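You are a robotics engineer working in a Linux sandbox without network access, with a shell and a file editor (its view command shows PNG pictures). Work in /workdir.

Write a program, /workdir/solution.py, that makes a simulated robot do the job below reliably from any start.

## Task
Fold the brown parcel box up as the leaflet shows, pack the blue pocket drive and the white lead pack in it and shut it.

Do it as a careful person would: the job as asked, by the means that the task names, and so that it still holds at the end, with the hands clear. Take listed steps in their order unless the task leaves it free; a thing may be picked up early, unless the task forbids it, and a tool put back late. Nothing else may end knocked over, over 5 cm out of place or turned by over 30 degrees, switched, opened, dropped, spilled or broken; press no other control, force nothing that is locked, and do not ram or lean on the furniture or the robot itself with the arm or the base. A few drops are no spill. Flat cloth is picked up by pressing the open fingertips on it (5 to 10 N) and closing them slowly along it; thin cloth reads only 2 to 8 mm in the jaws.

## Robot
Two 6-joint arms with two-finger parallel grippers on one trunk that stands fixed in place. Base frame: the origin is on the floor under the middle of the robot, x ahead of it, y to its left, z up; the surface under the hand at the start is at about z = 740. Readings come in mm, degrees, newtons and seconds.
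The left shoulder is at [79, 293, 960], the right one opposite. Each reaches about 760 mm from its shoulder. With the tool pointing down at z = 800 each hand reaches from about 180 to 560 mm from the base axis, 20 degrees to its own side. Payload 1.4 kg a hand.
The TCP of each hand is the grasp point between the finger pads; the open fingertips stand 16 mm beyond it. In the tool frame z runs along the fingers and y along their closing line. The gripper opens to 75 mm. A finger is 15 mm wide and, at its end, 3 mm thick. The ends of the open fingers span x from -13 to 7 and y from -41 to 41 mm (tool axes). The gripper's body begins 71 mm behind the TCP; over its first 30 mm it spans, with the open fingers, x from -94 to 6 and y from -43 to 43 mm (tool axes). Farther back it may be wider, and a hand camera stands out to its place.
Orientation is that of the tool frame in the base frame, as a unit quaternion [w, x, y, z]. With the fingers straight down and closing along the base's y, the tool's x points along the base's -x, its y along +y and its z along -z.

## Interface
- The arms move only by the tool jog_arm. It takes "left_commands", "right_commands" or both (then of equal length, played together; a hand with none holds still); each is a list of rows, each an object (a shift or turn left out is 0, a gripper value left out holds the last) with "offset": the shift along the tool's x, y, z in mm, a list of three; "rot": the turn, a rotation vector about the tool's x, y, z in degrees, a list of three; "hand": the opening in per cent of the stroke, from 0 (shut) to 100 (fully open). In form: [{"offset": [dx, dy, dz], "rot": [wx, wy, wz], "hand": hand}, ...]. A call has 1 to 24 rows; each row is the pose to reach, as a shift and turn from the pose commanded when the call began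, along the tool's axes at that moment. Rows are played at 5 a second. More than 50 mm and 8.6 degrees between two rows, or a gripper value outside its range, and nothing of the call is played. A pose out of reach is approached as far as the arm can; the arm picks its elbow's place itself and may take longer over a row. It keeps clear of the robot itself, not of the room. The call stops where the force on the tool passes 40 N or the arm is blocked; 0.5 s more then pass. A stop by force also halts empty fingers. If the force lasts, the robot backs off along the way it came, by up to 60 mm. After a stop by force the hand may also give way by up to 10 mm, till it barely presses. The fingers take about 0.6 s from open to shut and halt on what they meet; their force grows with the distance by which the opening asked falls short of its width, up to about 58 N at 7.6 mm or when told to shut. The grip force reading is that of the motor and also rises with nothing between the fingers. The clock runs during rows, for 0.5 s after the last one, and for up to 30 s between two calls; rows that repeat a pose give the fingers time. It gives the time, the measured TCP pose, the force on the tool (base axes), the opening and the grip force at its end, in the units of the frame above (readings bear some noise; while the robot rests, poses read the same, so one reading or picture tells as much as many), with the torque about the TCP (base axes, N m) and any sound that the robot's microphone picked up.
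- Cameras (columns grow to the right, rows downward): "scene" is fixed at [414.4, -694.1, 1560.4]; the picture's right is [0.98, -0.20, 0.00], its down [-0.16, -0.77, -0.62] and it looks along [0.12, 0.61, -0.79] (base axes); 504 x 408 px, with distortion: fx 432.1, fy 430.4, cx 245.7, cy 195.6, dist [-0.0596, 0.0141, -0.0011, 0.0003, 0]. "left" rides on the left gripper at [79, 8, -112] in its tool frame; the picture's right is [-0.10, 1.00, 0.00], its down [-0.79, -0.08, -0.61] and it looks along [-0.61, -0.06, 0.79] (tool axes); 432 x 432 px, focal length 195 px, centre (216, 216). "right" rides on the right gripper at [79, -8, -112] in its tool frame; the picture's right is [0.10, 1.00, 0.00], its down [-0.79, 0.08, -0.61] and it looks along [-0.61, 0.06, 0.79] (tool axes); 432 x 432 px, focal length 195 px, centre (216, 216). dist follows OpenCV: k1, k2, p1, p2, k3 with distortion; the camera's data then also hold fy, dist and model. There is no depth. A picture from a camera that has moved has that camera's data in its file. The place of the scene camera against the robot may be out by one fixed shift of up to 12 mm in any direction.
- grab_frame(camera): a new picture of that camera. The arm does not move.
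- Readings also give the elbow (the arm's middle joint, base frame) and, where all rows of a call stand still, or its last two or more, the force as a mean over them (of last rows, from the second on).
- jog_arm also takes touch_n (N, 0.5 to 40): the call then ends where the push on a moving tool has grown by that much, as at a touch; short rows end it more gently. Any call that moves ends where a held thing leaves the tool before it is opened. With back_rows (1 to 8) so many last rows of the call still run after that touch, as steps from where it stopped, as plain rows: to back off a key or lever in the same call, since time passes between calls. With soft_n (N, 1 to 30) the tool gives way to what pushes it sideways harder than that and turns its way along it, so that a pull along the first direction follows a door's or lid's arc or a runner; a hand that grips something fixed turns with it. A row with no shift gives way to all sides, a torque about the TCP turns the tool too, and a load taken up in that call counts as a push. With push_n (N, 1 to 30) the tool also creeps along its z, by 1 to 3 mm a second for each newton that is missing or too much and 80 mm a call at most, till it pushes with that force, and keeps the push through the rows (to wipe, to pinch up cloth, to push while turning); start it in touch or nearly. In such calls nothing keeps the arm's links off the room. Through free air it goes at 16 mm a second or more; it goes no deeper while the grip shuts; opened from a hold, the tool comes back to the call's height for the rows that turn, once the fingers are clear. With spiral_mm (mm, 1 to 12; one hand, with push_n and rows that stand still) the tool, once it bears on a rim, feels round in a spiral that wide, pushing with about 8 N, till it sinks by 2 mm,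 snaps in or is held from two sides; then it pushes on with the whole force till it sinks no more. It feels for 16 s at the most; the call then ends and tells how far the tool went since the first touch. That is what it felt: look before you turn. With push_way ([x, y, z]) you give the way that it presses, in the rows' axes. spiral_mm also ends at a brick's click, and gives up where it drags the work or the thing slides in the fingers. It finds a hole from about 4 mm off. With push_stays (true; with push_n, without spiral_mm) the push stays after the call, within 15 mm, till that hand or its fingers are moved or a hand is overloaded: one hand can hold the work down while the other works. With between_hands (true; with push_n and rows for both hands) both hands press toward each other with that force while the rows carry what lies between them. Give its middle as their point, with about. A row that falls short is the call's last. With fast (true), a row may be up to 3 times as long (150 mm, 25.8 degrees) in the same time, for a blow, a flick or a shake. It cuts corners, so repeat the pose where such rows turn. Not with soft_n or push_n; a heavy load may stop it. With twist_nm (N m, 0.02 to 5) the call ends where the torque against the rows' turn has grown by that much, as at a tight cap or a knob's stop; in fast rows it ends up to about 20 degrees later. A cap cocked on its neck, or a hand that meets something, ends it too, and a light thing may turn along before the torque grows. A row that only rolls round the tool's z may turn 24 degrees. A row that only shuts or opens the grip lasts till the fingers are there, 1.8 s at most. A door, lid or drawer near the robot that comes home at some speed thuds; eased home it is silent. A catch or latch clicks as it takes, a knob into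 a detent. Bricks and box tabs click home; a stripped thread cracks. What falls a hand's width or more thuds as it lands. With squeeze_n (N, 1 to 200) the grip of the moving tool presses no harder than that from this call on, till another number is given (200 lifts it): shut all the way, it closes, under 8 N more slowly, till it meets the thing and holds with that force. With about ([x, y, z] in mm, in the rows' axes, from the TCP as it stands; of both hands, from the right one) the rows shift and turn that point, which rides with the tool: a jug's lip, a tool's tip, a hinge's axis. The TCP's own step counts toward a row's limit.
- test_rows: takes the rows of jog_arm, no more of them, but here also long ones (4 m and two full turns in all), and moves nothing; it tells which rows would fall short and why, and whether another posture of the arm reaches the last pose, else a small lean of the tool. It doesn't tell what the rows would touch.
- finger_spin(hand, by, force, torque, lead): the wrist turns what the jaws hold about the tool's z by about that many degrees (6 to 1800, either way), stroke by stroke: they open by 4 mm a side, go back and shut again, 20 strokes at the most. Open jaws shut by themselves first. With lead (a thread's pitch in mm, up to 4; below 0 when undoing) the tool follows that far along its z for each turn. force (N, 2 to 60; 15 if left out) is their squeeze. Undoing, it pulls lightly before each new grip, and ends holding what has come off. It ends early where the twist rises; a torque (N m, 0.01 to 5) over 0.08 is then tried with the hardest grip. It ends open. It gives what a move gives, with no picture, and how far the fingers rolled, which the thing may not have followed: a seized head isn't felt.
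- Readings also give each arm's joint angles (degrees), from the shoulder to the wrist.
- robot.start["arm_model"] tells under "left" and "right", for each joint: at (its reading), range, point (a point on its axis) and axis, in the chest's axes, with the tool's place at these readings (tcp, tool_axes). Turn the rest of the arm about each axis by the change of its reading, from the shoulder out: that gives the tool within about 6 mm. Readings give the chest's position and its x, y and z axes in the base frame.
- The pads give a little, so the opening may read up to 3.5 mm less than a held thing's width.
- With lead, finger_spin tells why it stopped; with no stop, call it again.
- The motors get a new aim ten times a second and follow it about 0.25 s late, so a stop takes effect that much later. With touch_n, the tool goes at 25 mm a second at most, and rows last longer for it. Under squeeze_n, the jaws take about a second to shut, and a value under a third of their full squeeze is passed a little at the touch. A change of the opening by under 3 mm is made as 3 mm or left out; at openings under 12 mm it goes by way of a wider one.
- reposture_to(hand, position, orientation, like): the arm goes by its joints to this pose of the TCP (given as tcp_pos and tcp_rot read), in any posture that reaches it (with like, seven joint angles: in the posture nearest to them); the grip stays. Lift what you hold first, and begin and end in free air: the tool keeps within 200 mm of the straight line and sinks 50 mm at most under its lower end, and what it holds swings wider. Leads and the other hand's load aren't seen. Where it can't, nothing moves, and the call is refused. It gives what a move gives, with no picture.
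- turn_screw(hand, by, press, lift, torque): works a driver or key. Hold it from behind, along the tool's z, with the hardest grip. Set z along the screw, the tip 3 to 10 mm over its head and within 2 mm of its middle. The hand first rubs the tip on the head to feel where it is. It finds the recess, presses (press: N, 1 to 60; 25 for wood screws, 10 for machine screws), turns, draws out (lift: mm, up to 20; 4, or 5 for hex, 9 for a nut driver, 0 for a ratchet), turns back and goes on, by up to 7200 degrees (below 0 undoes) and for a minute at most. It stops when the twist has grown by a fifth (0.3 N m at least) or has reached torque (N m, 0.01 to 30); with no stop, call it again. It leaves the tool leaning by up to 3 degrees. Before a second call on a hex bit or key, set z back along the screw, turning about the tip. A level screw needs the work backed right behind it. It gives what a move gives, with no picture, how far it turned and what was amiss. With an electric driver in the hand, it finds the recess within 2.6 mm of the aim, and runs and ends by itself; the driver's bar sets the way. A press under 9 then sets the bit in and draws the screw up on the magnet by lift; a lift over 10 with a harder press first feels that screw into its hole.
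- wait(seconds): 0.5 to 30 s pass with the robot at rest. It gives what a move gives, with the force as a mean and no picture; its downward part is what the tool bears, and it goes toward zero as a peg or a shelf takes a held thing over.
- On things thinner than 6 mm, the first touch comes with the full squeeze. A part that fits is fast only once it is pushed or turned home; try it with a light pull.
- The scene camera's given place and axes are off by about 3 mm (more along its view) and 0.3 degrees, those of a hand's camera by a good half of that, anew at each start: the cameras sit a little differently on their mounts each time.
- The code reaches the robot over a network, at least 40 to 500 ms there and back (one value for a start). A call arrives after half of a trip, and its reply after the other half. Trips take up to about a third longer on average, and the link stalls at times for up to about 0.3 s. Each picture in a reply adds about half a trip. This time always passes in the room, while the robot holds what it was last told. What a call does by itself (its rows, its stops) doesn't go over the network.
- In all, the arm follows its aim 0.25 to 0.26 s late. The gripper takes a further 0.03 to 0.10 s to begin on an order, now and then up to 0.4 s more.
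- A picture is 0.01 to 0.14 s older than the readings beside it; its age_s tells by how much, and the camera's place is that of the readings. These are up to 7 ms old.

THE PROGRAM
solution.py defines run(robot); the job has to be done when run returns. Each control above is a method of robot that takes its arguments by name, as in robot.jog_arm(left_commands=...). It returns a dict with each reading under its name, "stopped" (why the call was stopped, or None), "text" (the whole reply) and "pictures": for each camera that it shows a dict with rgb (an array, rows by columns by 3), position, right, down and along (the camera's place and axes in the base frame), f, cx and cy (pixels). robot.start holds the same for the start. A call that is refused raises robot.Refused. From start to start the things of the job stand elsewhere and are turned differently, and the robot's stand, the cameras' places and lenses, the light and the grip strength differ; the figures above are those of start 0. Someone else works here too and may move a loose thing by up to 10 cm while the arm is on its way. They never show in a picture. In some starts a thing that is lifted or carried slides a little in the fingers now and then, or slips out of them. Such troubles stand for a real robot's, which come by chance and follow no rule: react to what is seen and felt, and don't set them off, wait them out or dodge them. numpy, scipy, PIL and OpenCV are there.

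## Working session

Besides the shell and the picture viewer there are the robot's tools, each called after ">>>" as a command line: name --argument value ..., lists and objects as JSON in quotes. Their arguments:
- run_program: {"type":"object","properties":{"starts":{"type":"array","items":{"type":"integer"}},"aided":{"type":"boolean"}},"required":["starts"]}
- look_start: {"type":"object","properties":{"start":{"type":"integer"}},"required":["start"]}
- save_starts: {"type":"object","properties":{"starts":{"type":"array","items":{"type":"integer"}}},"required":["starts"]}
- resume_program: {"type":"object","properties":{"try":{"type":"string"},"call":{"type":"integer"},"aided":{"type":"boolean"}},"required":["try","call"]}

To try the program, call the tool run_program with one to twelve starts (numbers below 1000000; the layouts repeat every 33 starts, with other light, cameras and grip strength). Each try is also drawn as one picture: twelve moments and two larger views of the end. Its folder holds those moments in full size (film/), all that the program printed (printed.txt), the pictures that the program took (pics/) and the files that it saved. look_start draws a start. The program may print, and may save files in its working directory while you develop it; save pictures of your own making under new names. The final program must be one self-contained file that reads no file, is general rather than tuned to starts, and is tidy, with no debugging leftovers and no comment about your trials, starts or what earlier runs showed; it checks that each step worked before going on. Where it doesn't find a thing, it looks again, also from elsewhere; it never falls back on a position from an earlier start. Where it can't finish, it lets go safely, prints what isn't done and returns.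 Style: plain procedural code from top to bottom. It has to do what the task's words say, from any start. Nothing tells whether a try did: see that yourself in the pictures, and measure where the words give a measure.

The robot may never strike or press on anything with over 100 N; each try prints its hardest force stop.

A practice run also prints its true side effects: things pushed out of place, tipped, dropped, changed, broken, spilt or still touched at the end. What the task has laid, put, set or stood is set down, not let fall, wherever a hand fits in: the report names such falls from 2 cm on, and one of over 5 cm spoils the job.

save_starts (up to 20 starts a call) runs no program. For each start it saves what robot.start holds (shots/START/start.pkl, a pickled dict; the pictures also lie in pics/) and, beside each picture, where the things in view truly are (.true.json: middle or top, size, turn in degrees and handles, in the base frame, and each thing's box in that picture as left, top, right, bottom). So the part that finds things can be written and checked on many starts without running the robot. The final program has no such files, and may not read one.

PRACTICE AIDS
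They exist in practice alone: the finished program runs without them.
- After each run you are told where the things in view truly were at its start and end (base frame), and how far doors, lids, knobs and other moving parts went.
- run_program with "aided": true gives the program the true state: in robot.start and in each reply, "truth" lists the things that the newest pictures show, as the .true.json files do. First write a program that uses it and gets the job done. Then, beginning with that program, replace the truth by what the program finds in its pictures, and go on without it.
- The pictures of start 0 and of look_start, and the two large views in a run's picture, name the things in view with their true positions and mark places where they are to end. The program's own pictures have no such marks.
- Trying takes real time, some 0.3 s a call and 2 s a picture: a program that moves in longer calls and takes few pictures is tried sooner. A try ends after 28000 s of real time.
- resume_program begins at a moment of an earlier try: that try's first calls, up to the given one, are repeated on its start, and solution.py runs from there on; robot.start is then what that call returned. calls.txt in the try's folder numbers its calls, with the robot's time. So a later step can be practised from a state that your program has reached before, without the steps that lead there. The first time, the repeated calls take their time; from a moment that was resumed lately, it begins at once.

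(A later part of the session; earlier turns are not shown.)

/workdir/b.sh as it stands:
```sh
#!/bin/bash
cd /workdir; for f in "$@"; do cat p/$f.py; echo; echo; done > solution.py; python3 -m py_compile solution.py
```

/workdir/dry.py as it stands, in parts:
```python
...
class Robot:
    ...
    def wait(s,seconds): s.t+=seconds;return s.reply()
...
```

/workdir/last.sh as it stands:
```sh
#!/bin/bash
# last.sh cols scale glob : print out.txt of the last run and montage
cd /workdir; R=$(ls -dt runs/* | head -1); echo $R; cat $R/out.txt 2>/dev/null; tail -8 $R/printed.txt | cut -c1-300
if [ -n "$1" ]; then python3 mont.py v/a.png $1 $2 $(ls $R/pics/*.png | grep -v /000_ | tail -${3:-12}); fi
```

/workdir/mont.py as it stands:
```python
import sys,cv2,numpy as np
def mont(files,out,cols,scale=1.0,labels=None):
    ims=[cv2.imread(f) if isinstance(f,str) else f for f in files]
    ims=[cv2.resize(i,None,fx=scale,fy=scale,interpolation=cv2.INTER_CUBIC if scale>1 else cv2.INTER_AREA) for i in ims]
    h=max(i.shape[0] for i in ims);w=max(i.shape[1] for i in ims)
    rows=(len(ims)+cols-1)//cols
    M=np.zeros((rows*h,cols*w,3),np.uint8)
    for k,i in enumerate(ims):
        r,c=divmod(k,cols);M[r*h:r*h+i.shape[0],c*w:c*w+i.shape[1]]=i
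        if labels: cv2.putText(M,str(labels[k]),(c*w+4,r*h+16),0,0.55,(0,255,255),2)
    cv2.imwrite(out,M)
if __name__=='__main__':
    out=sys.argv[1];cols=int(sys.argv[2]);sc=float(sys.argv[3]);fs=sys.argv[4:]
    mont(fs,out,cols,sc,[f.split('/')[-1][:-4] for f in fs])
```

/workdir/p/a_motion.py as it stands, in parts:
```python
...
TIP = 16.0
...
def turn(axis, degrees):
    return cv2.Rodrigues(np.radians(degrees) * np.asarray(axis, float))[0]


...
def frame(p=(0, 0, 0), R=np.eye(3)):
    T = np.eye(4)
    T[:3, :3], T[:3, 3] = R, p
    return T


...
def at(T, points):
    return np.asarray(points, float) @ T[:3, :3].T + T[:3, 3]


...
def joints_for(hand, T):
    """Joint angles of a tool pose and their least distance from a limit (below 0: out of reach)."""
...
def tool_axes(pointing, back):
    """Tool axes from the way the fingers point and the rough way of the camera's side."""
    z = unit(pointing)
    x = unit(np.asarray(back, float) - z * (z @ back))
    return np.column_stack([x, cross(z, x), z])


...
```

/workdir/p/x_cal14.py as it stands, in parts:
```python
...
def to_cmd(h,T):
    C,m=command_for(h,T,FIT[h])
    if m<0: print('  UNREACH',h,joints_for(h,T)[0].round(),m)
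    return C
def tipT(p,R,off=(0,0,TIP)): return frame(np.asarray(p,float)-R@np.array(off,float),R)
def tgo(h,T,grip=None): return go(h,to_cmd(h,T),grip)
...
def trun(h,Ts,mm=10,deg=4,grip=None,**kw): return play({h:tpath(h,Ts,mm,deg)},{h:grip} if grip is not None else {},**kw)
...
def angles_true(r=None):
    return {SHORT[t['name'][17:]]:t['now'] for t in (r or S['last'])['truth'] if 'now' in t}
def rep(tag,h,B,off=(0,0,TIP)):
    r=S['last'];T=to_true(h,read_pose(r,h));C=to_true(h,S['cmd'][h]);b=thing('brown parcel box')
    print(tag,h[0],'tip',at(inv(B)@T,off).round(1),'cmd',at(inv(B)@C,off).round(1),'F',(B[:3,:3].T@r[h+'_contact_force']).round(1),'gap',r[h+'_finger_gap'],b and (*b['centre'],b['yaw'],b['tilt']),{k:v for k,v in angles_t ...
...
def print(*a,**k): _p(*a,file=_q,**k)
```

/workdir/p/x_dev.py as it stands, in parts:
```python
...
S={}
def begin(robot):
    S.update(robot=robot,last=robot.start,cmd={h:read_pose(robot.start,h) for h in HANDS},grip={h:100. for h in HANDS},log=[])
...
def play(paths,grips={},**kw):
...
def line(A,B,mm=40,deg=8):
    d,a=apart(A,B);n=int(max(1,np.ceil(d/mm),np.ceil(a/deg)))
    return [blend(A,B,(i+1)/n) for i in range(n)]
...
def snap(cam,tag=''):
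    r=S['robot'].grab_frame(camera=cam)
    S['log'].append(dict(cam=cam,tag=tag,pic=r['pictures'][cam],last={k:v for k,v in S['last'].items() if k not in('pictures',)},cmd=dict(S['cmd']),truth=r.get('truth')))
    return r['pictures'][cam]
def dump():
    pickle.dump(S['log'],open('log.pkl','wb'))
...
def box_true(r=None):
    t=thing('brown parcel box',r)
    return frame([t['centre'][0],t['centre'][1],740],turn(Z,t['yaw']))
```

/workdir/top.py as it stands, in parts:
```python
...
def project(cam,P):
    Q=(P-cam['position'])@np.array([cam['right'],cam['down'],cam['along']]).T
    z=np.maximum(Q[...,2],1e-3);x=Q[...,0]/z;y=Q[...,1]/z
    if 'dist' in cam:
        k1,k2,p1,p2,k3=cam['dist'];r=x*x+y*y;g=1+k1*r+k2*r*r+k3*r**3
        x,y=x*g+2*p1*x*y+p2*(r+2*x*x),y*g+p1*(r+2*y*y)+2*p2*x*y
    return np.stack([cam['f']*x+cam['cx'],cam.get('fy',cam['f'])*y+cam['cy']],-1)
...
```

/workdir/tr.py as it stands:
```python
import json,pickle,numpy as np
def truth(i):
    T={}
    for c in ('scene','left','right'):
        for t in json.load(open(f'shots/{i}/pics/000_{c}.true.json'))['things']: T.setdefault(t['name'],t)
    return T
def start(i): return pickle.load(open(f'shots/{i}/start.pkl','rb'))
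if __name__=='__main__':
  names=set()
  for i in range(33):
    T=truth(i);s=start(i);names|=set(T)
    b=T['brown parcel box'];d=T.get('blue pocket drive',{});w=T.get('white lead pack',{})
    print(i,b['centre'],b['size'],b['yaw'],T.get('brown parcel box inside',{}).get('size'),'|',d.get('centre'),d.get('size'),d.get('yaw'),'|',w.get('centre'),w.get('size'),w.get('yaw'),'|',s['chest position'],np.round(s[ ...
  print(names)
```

View /workdir/v/l15.png

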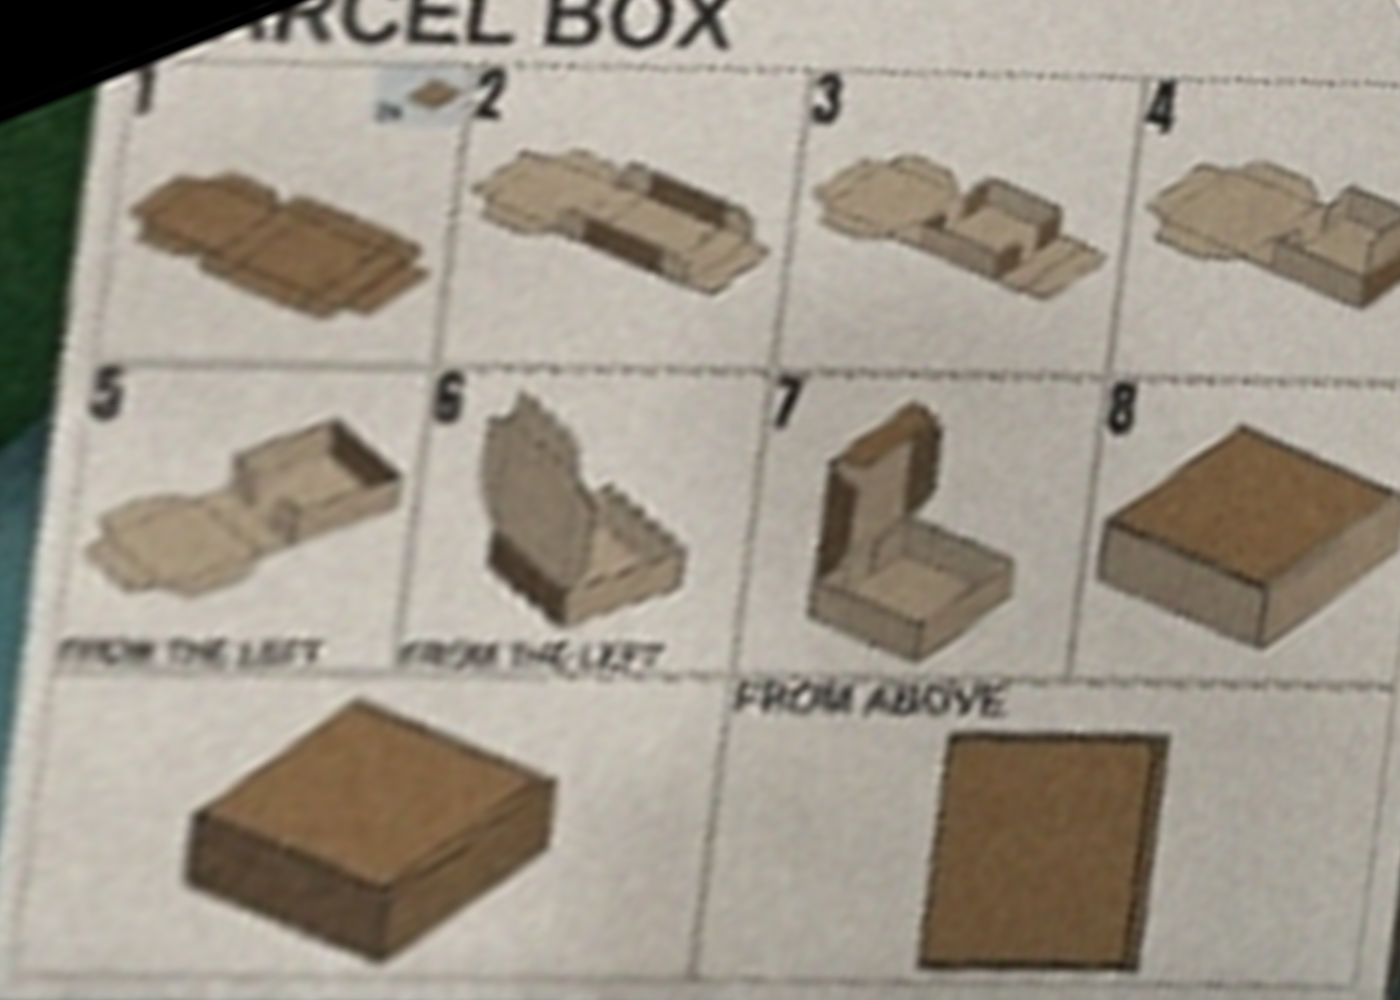

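View /workdir/v/a.png

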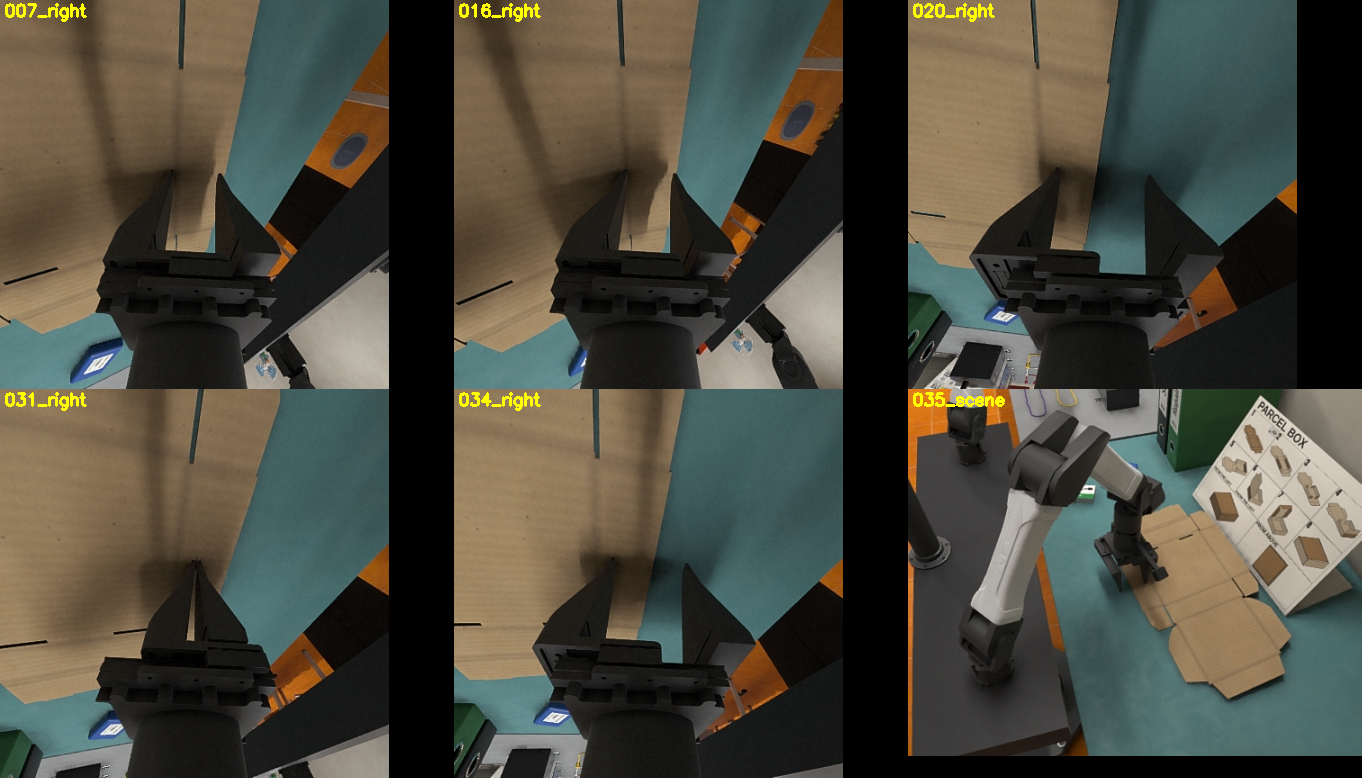

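```bash
cd /workdir; cat > p/e3.py <<'E'
def run(robot):
    begin(robot);B=box_true();R0=B[:3,:3];h='right'
    P=lambda x,y,z:at(B,[x,y,z])
    Rt=lambda a:R0@turn(Y,-a)@tool_axes(-Z,Y)
    s=np.sign((R0.T@Rt(0))[0,1])
    inner=lambda g:(-3,-s*g/2,TIP)
    outer=lambda g:(-3,s*g/2,TIP)
    tgo(h,tipT(P(76,0,30),Rt(-3),inner(63)),84)
    for top in (25,25):
        trun(h,[tipT(P(76,0,8),Rt(-3),inner(63))],grip=84)
        trun(h,[tipT(P(76,0,-7),Rt(-3),inner(63))]);rep('down',h,B,inner(63))
        trun(h,[tipT(P(76,0,-7),Rt(-3),inner(56))]*2,grip=0,squeeze_n=14);rep('squeeze',h,B,inner(56));print(S['last'][h+'_grasp_force'])
        trun(h,[tipT(P(76,0,-7-a/10),Rt(a),inner(56)) for a in np.arange(4,top+1,7)],deg=8);rep('rot',h,B,inner(56))
        trun(h,[tipT(P(76,0,-4),Rt(top),inner(75))]*3,grip=100);rep('open',h,B,inner(75))
        trun(h,[tipT(P(74,0,10),Rt(-3),inner(75))]);rep('up',h,B,inner(75))
        B=box_true();R0=B[:3,:3]
    U=lambda r,a:P(84+r*np.cos(np.radians(a)),0,1.5+r*np.sin(np.radians(a)))
    trun(h,[tipT(P(145,0,30),Rt(-3),outer(75))])
    trun(h,[tipT(P(145,0,15),Rt(-50),outer(30))],grip=40,deg=8,mm=30,squeeze_n=200)
    trun(h,[tipT(P(140,0,1),Rt(-50),outer(30))]);rep('low',h,B,outer(30))
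    trun(h,[tipT(P(122,0,1),Rt(-50),outer(30))],mm=5);rep('under',h,B,outer(30))
    snap(h)
    play({h:[to_cmd(h,tipT(U(38,a),Rt(-50),outer(g))) for a,g in ((10,24),(20,16),(30,8),(40,3),(40,3),(40,3))]},{h:[32,21,10,0,0,0]});rep('pinch',h,B,outer(3))
    snap(h)
    a0=40
    for top in (60,90,110):
        trun(h,[tipT(U(38 if top==60 else 25,a),Rt(a-90),(-3,0,TIP)) for a in np.linspace(a0,top,8)],deg=8);rep('fold',h,B,(-3,0,TIP))
        snap(h)
        trun(h,[tipT(U(38 if top==60 else 25,top),Rt(top-90),(-3,0,TIP))]*3,grip=100);rep('open',h,B,(-3,0,TIP))
        S['last']=robot.wait(seconds=3);rep('wait',h,B,(-3,0,TIP))
        B=box_true();R0=B[:3,:3];a0=max(40,angles_true()['side+'])
        trun(h,[tipT(U(25,a0),Rt(a0-90),(-3,0,TIP))],grip=60);rep('back',h,B,(-3,0,TIP))
        a0=max(40,angles_true()['side+'])
        trun(h,[tipT(U(25,a0),Rt(a0-90),(-3,0,TIP))]*3,grip=0);rep('regrip',h,B,(-3,0,TIP))
    snap('scene')
    dump()
E
./b.sh a_motion b_model x_dev x_cal14 e3; python3 dry.py 14
```

```text
dry: calls 39 time 68
```

>>> run_program --starts '[14]' --aided true

```text
start 14: the program ran to its end; ended at 78 s after 39 calls; force stops 0; side effects: carton right side is still touched; picture: runs/012_start14/film.png
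truly, at the start (base frame, mm): brown parcel box middle [457.0, -95.0, 741.0], turned -170.0 degrees; blue pocket drive middle [451.0, 251.0, 748.0], turned 68.0 degrees; brown parcel box inside top [458.0, -97.0, 743.0], turned -170.0 degrees; white lead pack middle [299.0, 215.0, 750.0], turned -19.0 degrees; brown parcel box right side middle [350.0, -114.0, 741.0], turned to 0.0 degrees (shut 90.0, open 0.0); brown parcel box right front ear middle [332.0, -8.0, 741.0], turned to -0.0 degrees (shut 90.0, open 0.0); brown parcel box front wall middle [439.0, 9.0, 741.0], turned to -0.0 degrees (shut 90.0, open 0.0); brown parcel box right back ear middle [368.0, -218.0, 741.0], turned to 0.0 degrees (shut 90.0, open 0.0); brown parcel box wall top middle [435.0, 37.0, 741.0], turned to -0.0 degrees (shut 90.0, open 0.0); brown parcel box inner wall middle [430.0, 64.0, 741.0], turned to 0.0 degrees (shut 90.0, open 0.0); brown parcel box back wall middle [475.0, -200.0, 741.0], turned to -0.0 degrees (shut 90.0, open 0.0); brown parcel box left side middle [565.0, -77.0, 741.0], turned to 0.0 degrees (shut 90.0, open 0.0); brown parcel box left front ear middle [546.0, 29.0, 741.0], turned to -0.0 degrees (shut 90.0, open 0.0); brown parcel box right lid wing middle [396.0, -320.0, 741.0], turned to 0.0 degrees (shut 90.0, open 0.0); brown parcel box left back ear middle [582.0, -181.0, 741.0], turned to 0.0 degrees (shut 90.0, open 0.0); brown parcel box lid middle [493.0, -300.0, 741.0], turned to 0.0 degrees (shut 90.0, open 0.0)
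truly, at the end (base frame, mm): brown parcel box middle [506.0, -91.0, 741.0], turned -173.0 degrees; blue pocket drive middle [451.0, 251.0, 748.0], turned 68.0 degrees; brown parcel box inside top [506.0, -93.0, 743.0], turned -173.0 degrees; white lead pack middle [299.0, 215.0, 750.0], turned -19.0 degrees; brown parcel box right side middle [405.0, -104.0, 758.0], turned to 42.5 degrees (shut 90.0, open 0.0); brown parcel box right back ear middle [418.0, -209.0, 758.0], turned to 0.1 degrees (shut 90.0, open 0.0); brown parcel box right front ear middle [391.0, 3.0, 758.0], turned to -0.0 degrees (shut 90.0, open 0.0); brown parcel box back wall middle [519.0, -197.0, 741.0], turned to 0.0 degrees (shut 90.0, open 0.0); brown parcel box front wall middle [493.0, 14.0, 742.0], turned to 0.1 degrees (shut 90.0, open 0.0); brown parcel box wall top middle [489.0, 42.0, 742.0], turned to -0.0 degrees (shut 90.0, open 0.0); brown parcel box inner wall middle [486.0, 69.0, 742.0], turned to -0.0 degrees (shut 90.0, open 0.0); brown parcel box right lid wing middle [435.0, -312.0, 742.0], turned to 0.0 degrees (shut 90.0, open 0.0); brown parcel box left side middle [614.0, -78.0, 742.0], turned to 0.5 degrees (shut 90.0, open 0.0); brown parcel box lid middle [532.0, -297.0, 742.0], turned to -0.0 degrees (shut 90.0, open 0.0); brown parcel box left back ear middle [627.0, -183.0, 742.0], turned to 0.1 degrees (shut 90.0, open 0.0); brown parcel box left front ear middle [600.0, 29.0, 742.0], turned to 0.2 degrees (shut 90.0, open 0.0)
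truly, parts that move: brown parcel box right side turns from 90 (shut) to 0 (open) degrees: 0 at the start, 0 to 108.8 on the way, 42.5 at the end; brown parcel box right front ear turns from 90 (shut) to 0 (open) degrees: -0 at the start, -0 to -0 on the way, -0 at the end; brown parcel box front wall turns from 90 (shut) to 0 (open) degrees: -0 at the start, -0 to 0.3 on the way, 0.1 at the end; brown parcel box right back ear turns from 90 (shut) to 0 (open) degrees: 0 at the start, 0 to 0.2 on the way, 0.1 at the end; brown parcel box wall top turns from 90 (shut) to 0 (open) degrees: -0 at the start, -0 to -0 on the way, -0 at the end; brown parcel box inner wall turns from 90 (shut) to 0 (open) degrees: 0 at the start, 0 to 0 on the way, -0 at the end; brown parcel box back wall turns from 90 (shut) to 0 (open) degrees: -0 at the start, -0.1 to 0.3 on the way, 0 at the end; brown parcel box left side turns from 90 (shut) to 0 (open) degrees: 0 at the start, 0 to 1.4 on the way, 0.5 at the end
```

```bash
cd /workdir; ./last.sh 3 0.9 6
```

```text
runs/012_start14
down r tip [77.1  2.1  0.1] cmd [76.4  0.3 -7.1] F [-0.6 -0.8 24.6] gap 62.8 (457.0, -95.0, 741.0, -170.0, 0) {}
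squeeze r tip [79.   2.8  0.1] cmd [76.4  0.3 -7.1] F [ 4.6 -2.8 20. ] gap 55.4 (455.0, -96.0, 741.0, -170.0, 0) {}
14.2
rot r tip [76.8  2.8 -1.7] cmd [76.1  0.1 -9.5] F [-6.8 -2.8 11.2] gap 38.0 (454.0, -96.0, 741.0, -170.0, 0) {'side+': 8.8}
open r tip [85.8  3.   2.6] cmd [76.1  0.1 -4. ] F [-3.9 -2.1  7.2] gap 74.7 (452.0, -96.0, 741.0, -170.0, 0) {'side+': 8.8}
up r tip [74.7  0.7  9.4] cmd [74.4  0.3  9.9] F [-3.4 -1.2 -1.7] gap 75.1 (454.0, -96.0, 742.0, -170.0, 0) {'side+': 8.8}
down r tip [76.8  1.3  0.6] cmd [76.4  0.3 -7.1] F [ 1.7 -1.2 21. ] gap 62.8 (454.0, -96.0, 741.0, -170.0, 0) {'side+': 8.8}
squeeze r tip [79.2  2.1  0.3] cmd [76.4  0.3 -7.1] F [ 3.4 -4.7 21. ] gap 56.0 (452.0, -97.0, 741.0, -170.0, 0) {'side+': 8.8}
12.0
rot r tip [80.3  2.4 -0.9] cmd [76.1  0.1 -9.5] F [ 0.8  0.5 11.7] gap 43.9 (454.0, -97.0, 741.0, -170.0, 0) {'side+': 15.5}
open r tip [86.5  2.6  2.6] cmd [76.1  0.1 -4. ] F [-3.5 -1.4  7.9] gap 74.3 (453.0, -97.0, 741.0, -170.0, 0) {'side+': 15.5}
up r tip [75.6  0.5  8.4] cmd [74.4  0.3  9.9] F [ 1.5  2.5 -0.1] gap 74.7 (455.0, -97.0, 741.0, -170.0, 0) {'side+': 15.5}
  !! 29.5 ["right hand out of reach, approached as far as the arm can: row 1 (row 1: the arm would meet the robot's body; short by 6.0 mm and 0.0 degrees)"]
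low r tip [145.7  -0.1  14.9] cmd [145.7  -0.1  14.9] F [-0.2 -1.1  1.2] gap 29.7 (455.0, -97.0, 741.0, -170.0, 0) {'side+': 15.5}
under r tip [122.    0.7   2.2] cmd [122.1   0.1   0.9] F [ 4.5 -0.3 -2.3] gap 29.5 (455.0, -97.0, 741.0, -170.0, 0) {'side+': 15.5}
pinch r tip [110.6   0.4  27.5] cmd [113.2   0.1  25.9] F [ 0.8  0.7 -2.3] gap 2.3 (459.0, -98.0, 743.0, -171.0, 1) {'side+': 36.6, 'side-': 1.1}
fold r tip [99.1  0.2 35.8] cmd [103.1   0.1  34.3] F [ 0.6 -0.4 -0.3] gap 2.3 (461.0, -96.0, 743.0, -171.0, 1) {'side+': 56.1, 'side-': 1.4}
open r tip [102.5   0.1  33.8] cmd [103.1   0.1  34.3] F [ 0.3  0.1 -1. ] gap 74.9 (472.0, -95.0, 741.0, -171.0, 0) {'side+': 26.2, 'side-': 1.3}
wait r tip [102.4  -0.   33.9] cmd [103.1   0.1  34.3] F [-0.1  0.4 -0.3] gap 74.9 (472.0, -95.0, 741.0, -171.0, 0) {'side+': 26.2, 'side-': 1.3}
back r tip [103.3   1.2  19.1] cmd [103.3   0.1  17.5] F [10.1 -1.5 11.5] gap 44.6 (472.0, -95.0, 741.0, -171.0, 0) {'side+': 26.2, 'side-': 1.3}
regrip r tip [100.8  -0.   19.4] cmd [103.3   0.1  17.5] F [ 1.6 -0.2 -0.1] gap 2.2 (476.0, -94.0, 742.0, -171.0, 0) {'side+': 39.2, 'side-': 1.2}
fold r tip [77.7 -0.7 28.6] cmd [84.8  0.5 26.5] F [2.7 1.7 3.8] gap 2.2 (481.0, -92.0, 741.0, -171.0, 0) {'side+': 88.0}
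open r tip [83.9  0.8 25.7] cmd [84.8  0.5 26.5] F [-0.5  0.1 -0.5] gap 74.9 (495.0, -91.0, 742.0, -173.0, 0) {'side+': 43.9}
wait r tip [83.8  0.8 25.8] cmd [84.8  0.5 26.5] F [ 1.2  0.1 -0.1] gap 74.9 (495.0, -91.0, 742.0, -173.0, 0) {'side+': 43.9}
back r tip [101.9   0.5  18.3] cmd [102.1   0.1  18.8] F [1.6 1.8 3.2] gap 44.6 (495.0, -91.0, 742.0, -173.0, 0) {'side+': 43.9}
regrip r tip [100.9   0.3  18.6] cmd [102.1   0.1  18.8] F [0.7 0.7 0.7] gap 2.2 (495.0, -91.0, 742.0, -173.0, 0) {'side+': 44.1}
fold r tip [73.9  0.9 25.2] cmd [75.6  0.1 25. ] F [8.7 3.4 2.2] gap 2.2 (498.0, -90.0, 742.0, -173.0, 1) {'side+': 108.7}
open r tip [74.5  0.7 24.9] cmd [75.6  0.1 25. ] F [4.3 1.1 0.2] gap 75.1 (501.0, -90.0, 742.0, -173.0, 0) {'side+': 55.5}
wait r tip [74.5  0.7 24.8] cmd [75.6  0.1 25. ] F [3.7 1.  0.3] gap 75.1 (501.0, -90.0, 742.0, -173.0, 0) {'side+': 55.5}
back r tip [98.   0.7 19.4] cmd [98.3  0.1 22. ] F [-1.6 -2.2 -2.3] gap 45.0 (508.0, -90.0, 741.0, -172.0, 0) {'side+': 42.6}
regrip r tip [100.3  -0.3  20.1] cmd [102.5   0.1  18.3] F [-0.9 -0.2  2.8] gap 2.2 (506.0, -91.0, 741.0, -173.0, 0) {'side+': 42.5}
```

```bash
cd /workdir
cat top.py; cat tr.py mont.py
```

```text
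from tr import *
from mont import mont
import cv2
def project(cam,P):
    Q=(P-cam['position'])@np.array([cam['right'],cam['down'],cam['along']]).T
    z=np.maximum(Q[...,2],1e-3);x=Q[...,0]/z;y=Q[...,1]/z
    if 'dist' in cam:
        k1,k2,p1,p2,k3=cam['dist'];r=x*x+y*y;g=1+k1*r+k2*r*r+k3*r**3
        x,y=x*g+2*p1*x*y+p2*(r+2*x*x),y*g+p1*(r+2*y*y)+2*p2*x*y
    return np.stack([cam['f']*x+cam['cx'],cam.get('fy',cam['f'])*y+cam['cy']],-1)
if __name__=='__main__':
    ims=[]
    for i in range(33):
        s=start(i);cam=s['pictures']['scene']
        X,Y=np.meshgrid(np.arange(900,100,-4.),np.arange(500,-600,-4.),indexing='ij')
        uv=project(cam,np.stack([X,Y,0*X+740],-1)).astype(np.float32)
        im=cv2.remap(cam['rgb'][...,::-1].copy(),uv[...,0],uv[...,1],cv2.INTER_LINEAR)
        for x in (200,300,400,600): cv2.line(im,(0,(900-x)//4),(275,(900-x)//4),(255,255,255) if x==400 else (0,0,255),1)
        cv2.line(im,(125,0),(125,200),(255,255,255),1)
        ims.append(im)
    mont(ims,'v/a.png',7,1,list(range(33)))
import json,pickle,numpy as np
def truth(i):
    T={}
    for c in ('scene','left','right'):
        for t in json.load(open(f'shots/{i}/pics/000_{c}.true.json'))['things']: T.setdefault(t['name'],t)
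    return T
def start(i): return pickle.load(open(f'shots/{i}/start.pkl','rb'))
if __name__=='__main__':
  names=set()
  for i in range(33):
    T=truth(i);s=start(i);names|=set(T)
    b=T['brown parcel box'];d=T.get('blue pocket drive',{});w=T.get('white lead pack',{})
    print(i,b['centre'],b['size'],b['yaw'],T.get('brown parcel box inside',{}).get('size'),'|',d.get('centre'),d.get('size'),d.get('yaw'),'|',w.get('centre'),w.get('size'),w.get('yaw'),'|',s['chest position'],np.round(s['pictures']['scene']['position']),s['pictures']['scene']['f'])
  print(names)
import sys,cv2,numpy as np
def mont(files,out,cols,scale=1.0,labels=None):
    ims=[cv2.imread(f) if isinstance(f,str) else f for f in files]
    ims=[cv2.resize(i,None,fx=scale,fy=scale,interpolation=cv2.INTER_CUBIC if scale>1 else cv2.INTER_AREA) for i in ims]
    h=max(i.shape[0] for i in ims);w=max(i.shape[1] for i in ims)
    rows=(len(ims)+cols-1)//cols
    M=np.zeros((rows*h,cols*w,3),np.uint8)
    for k,i in enumerate(ims):
        r,c=divmod(k,cols);M[r*h:r*h+i.shape[0],c*w:c*w+i.shape[1]]=i
        if labels: cv2.putText(M,str(labels[k]),(c*w+4,r*h+16),0,0.55,(0,255,255),2)
    cv2.imwrite(out,M)
if __name__=='__main__':
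    out=sys.argv[1];cols=int(sys.argv[2]);sc=float(sys.argv[3]);fs=sys.argv[4:]
    mont(fs,out,cols,sc,[f.split('/')[-1][:-4] for f in fs])
```

View /workdir/runs/012_start14/film.png

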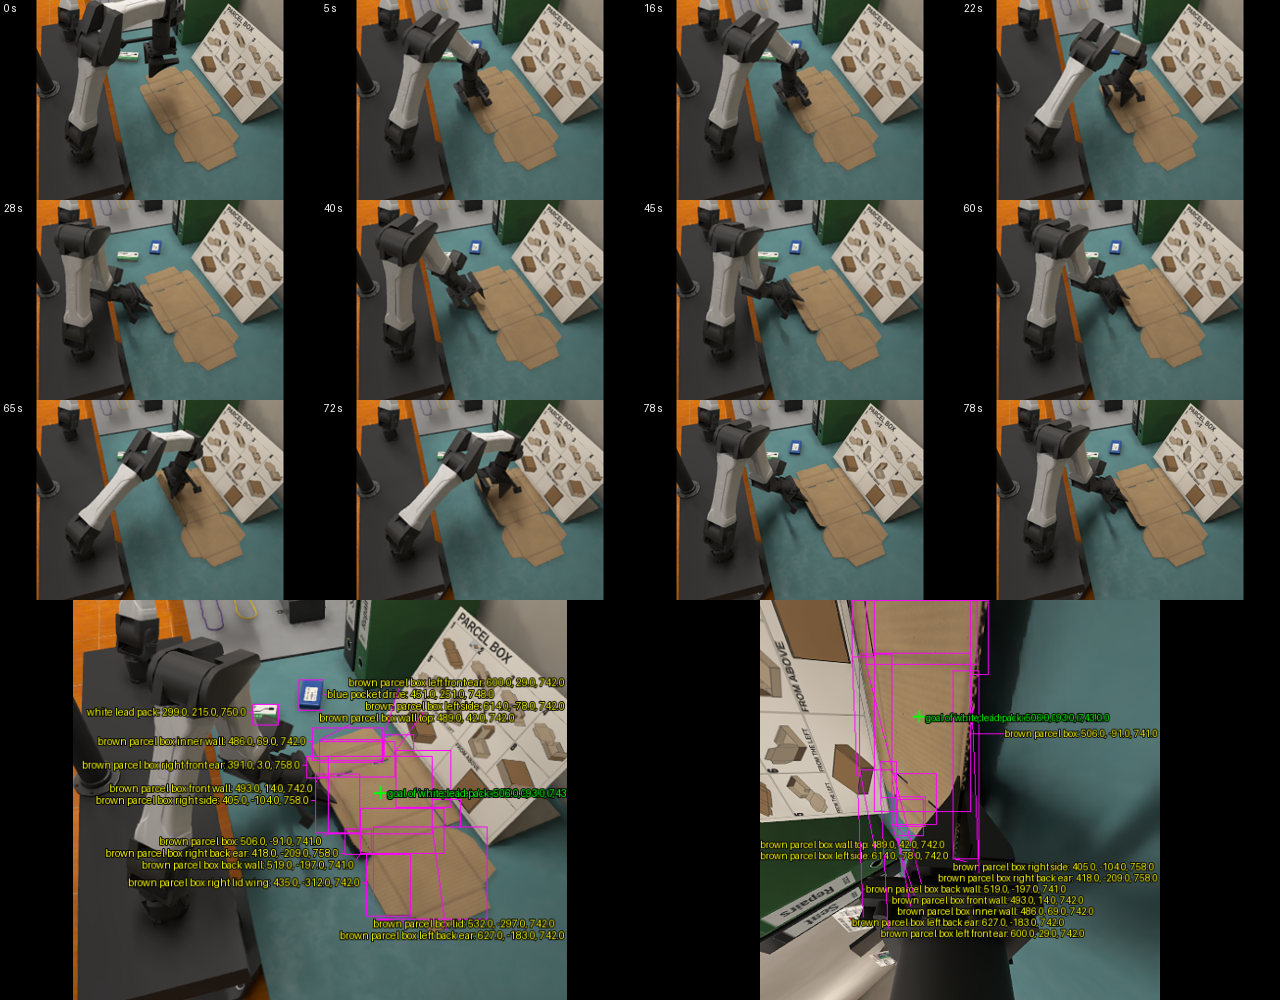

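```bash
cd /workdir; cat > top2.py <<'E'
from top import *
ims=[]
for i in range(33):
    s=start(i);cam=s['pictures']['scene']
    X,Y=np.meshgrid(np.arange(900,100,-4.),np.arange(500,-800,-4.),indexing='ij')
    uv=project(cam,np.stack([X,Y,0*X+740],-1)).astype(np.float32)
    im=cv2.remap(cam['rgb'][...,::-1].copy(),uv[...,0],uv[...,1],cv2.INTER_LINEAR)
    for x in (200,400,600): cv2.line(im,(0,(900-x)//4),(325,(900-x)//4),(255,255,255) if x==400 else (0,0,255),1)
    for y in (300,0,-300): cv2.line(im,((500-y)//4,0),((500-y)//4,200),(255,255,255) if y==0 else (0,0,255),1)
    ims.append(im)
mont(ims,'v/a.png',6,1,list(range(33)))
E
python3 top2.py
```

```text
(no output)
```

View /workdir/v/a.png

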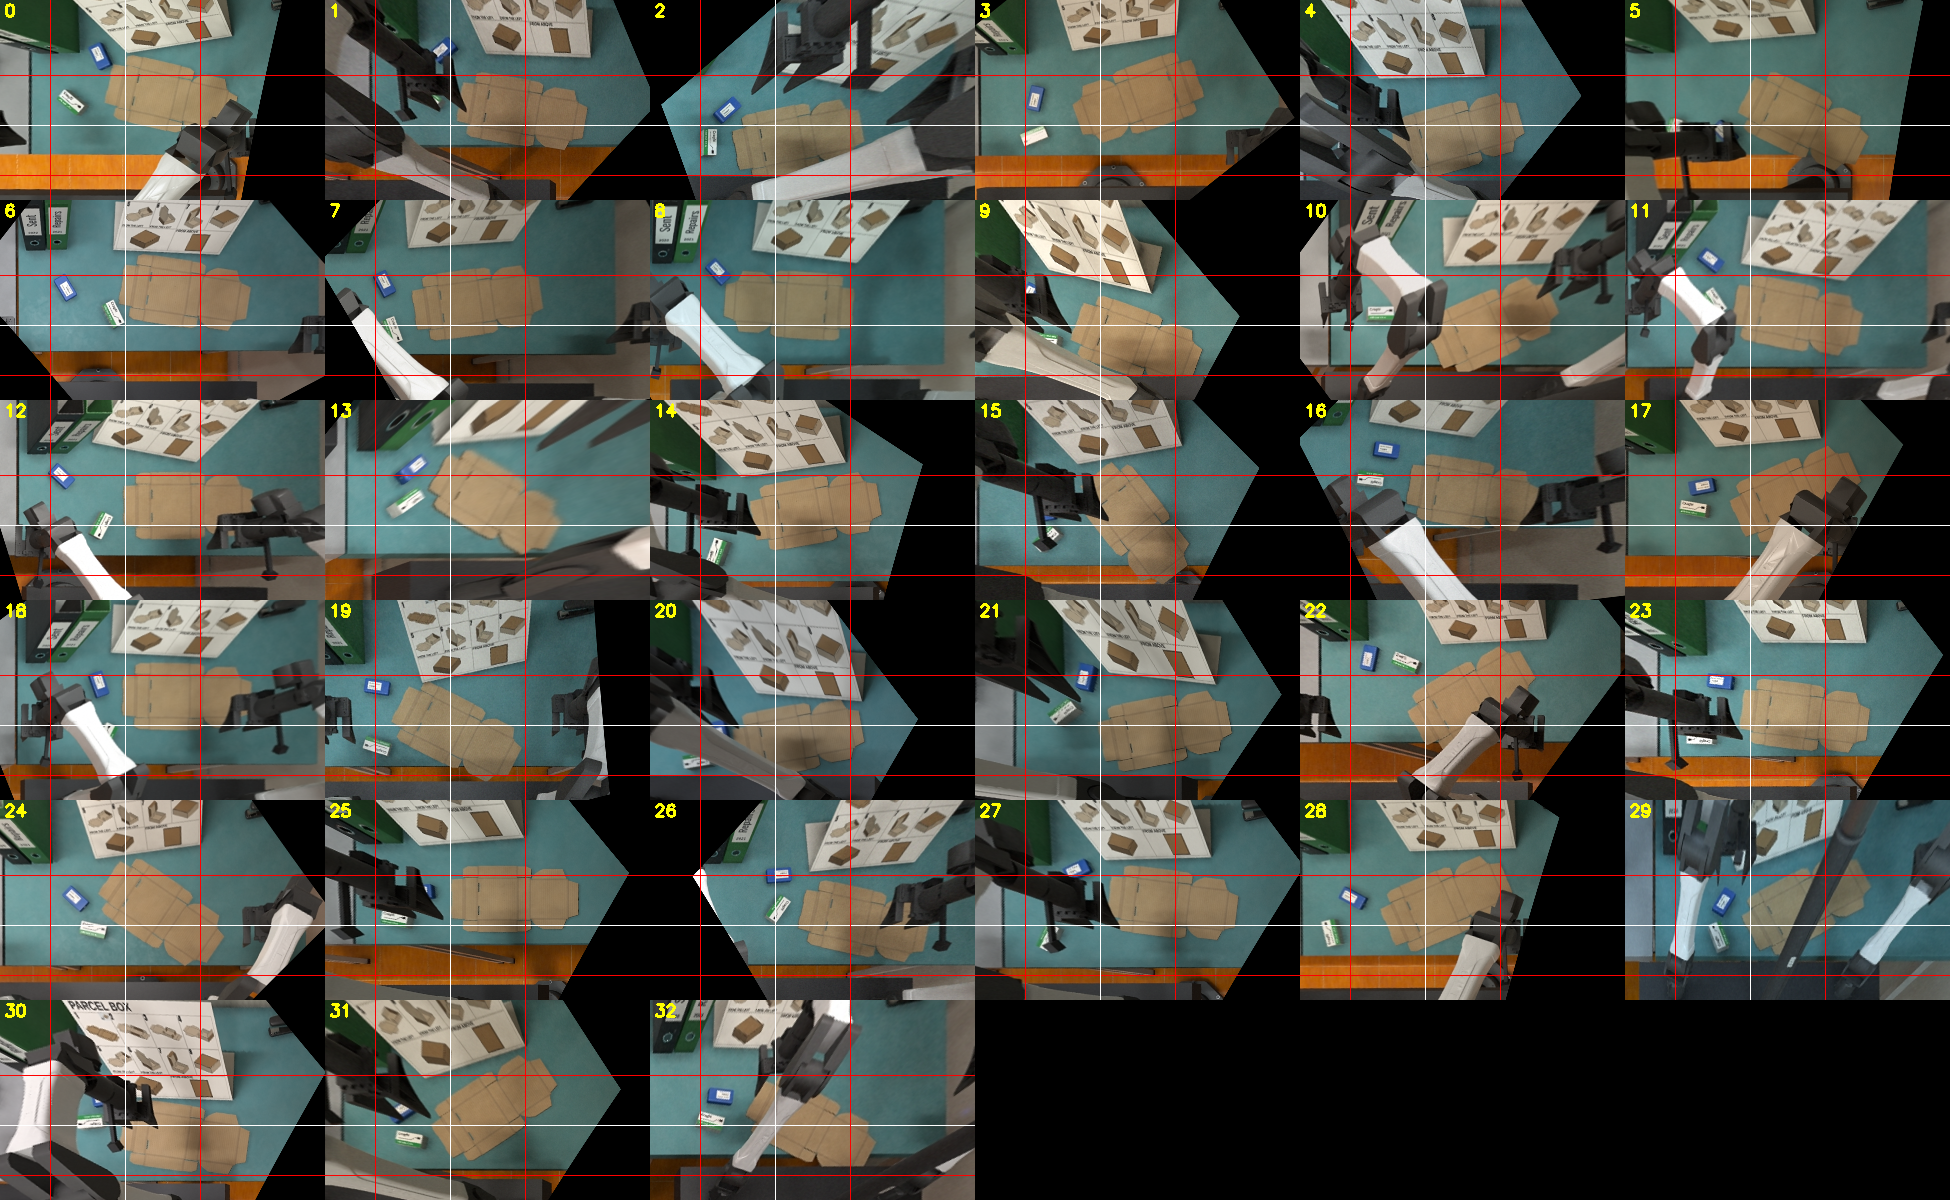

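```bash
cd /workdir; python3 -c "import mujoco" 2>&1; cat > z1.py <<'E'
for f in ('a_motion',): exec(open(f'p/{f}.py').read())
def lim(h,p,axis,sg,cam):
    last=None
    for a in range(0,80,2):
        R=turn(axis,sg*a)@tool_axes(-Z,cam);T=frame(np.array(p)-R@[0,0,16],R)
        if joints_for(h,T)[1]<6:
            if last is not None: break
        else: last=a
    return last
for name,axis,sg,cam in (('back tilt (near side), cam -y',Y,1,-Y),('back tilt, cam +y',Y,1,Y),('fwd tilt cam -y',Y,-1,-Y),('point +y, cam -x',X,1,-X),('point -y, cam -x',X,-1,-X)):
    print(name)
    for x in range(200,620,50):
        print(x,[lim('right',(x,y,745),axis,sg,cam) for y in range(200,-700,-100)])
E
python3 z1.py
```

```text
back tilt (near side), cam -y
200 [None, 32, 48, 56, 64, 68, 66, 62, None]
250 [None, 22, 40, 48, 54, 58, 56, 54, None]
300 [None, 10, 30, 40, 46, 48, 48, 46, None]
350 [None, 0, 22, 32, 38, 40, 40, 38, None]
400 [None, None, 14, 24, 30, 32, 32, 30, None]
450 [None, None, 2, 16, 22, 24, 24, 22, None]
500 [None, None, None, 6, 14, 16, 16, 12, None]
550 [None, None, None, None, 4, 8, 8, 4, None]
600 [None, None, None, None, None, None, None, None, None]
back tilt, cam +y
200 [None, None, None, 62, 66, 68, 64, 56, 48]
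250 [None, None, None, 54, 56, 58, 54, 48, 40]
300 [None, None, None, 46, 48, 48, 46, 40, 30]
350 [None, None, None, 38, 40, 40, 38, 32, 22]
400 [None, None, None, 30, 32, 32, 30, 24, 14]
450 [None, None, None, 22, 24, 24, 22, 16, 2]
500 [None, None, None, 12, 16, 16, 14, 6, None]
550 [None, None, None, 4, 8, 8, 4, None, None]
600 [None, None, None, None, None, None, None, None, None]
fwd tilt cam -y
200 [None, 78, 78, 78, 78, 4, 0, None, None]
250 [None, 78, 78, 78, 44, 16, 16, None, None]
300 [78, 78, 78, 78, 60, 26, 28, None, None]
350 [78, 78, 78, 74, 58, 40, 42, None, None]
400 [78, 78, 78, 72, 60, 52, 52, None, None]
450 [None, 78, 78, 74, 64, 58, 58, 0, 76]
500 [None, 78, 78, 76, 68, 62, 62, 68, 78]
550 [None, 78, 78, 78, 72, 68, 68, 74, 78]
600 [None, 78, 78, 78, 78, 74, 74, 78, 78]
point +y, cam -x
200 [76, 68, 64, 78, 78, 78, 68, 50, 34]
250 [78, 74, 72, 78, 78, 78, 64, 48, 32]
300 [78, 78, 78, 78, 78, 76, 60, 44, 28]
350 [78, 78, 78, 78, 78, 72, 56, 38, 22]
400 [78, 78, 78, 78, 78, 66, 50, 32, 14]
450 [78, 78, 78, 78, 78, 60, 42, 22, 0]
500 [None, 78, 78, 78, 72, 50, 26, 4, None]
550 [None, None, 78, 78, None, None, None, None, None]
600 [None, None, None, None, None, None, None, None, None]
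point -y, cam -x
200 [None, 18, 34, 50, 68, 78, 78, 78, 64]
250 [None, 14, 32, 48, 64, 78, 78, 78, 72]
300 [None, 10, 28, 44, 60, 76, 78, 78, 78]
350 [None, 2, 22, 38, 56, 72, 78, 78, 78]
400 [None, None, 14, 32, 50, 66, 78, 78, 78]
450 [None, None, 0, 22, 42, 60, 78, 78, 78]
500 [None, None, None, 4, 26, 50, 72, 78, 78]
550 [None, None, None, None, None, None, None, 78, 78]
600 [None, None, None, None, None, None, None, None, None]
```

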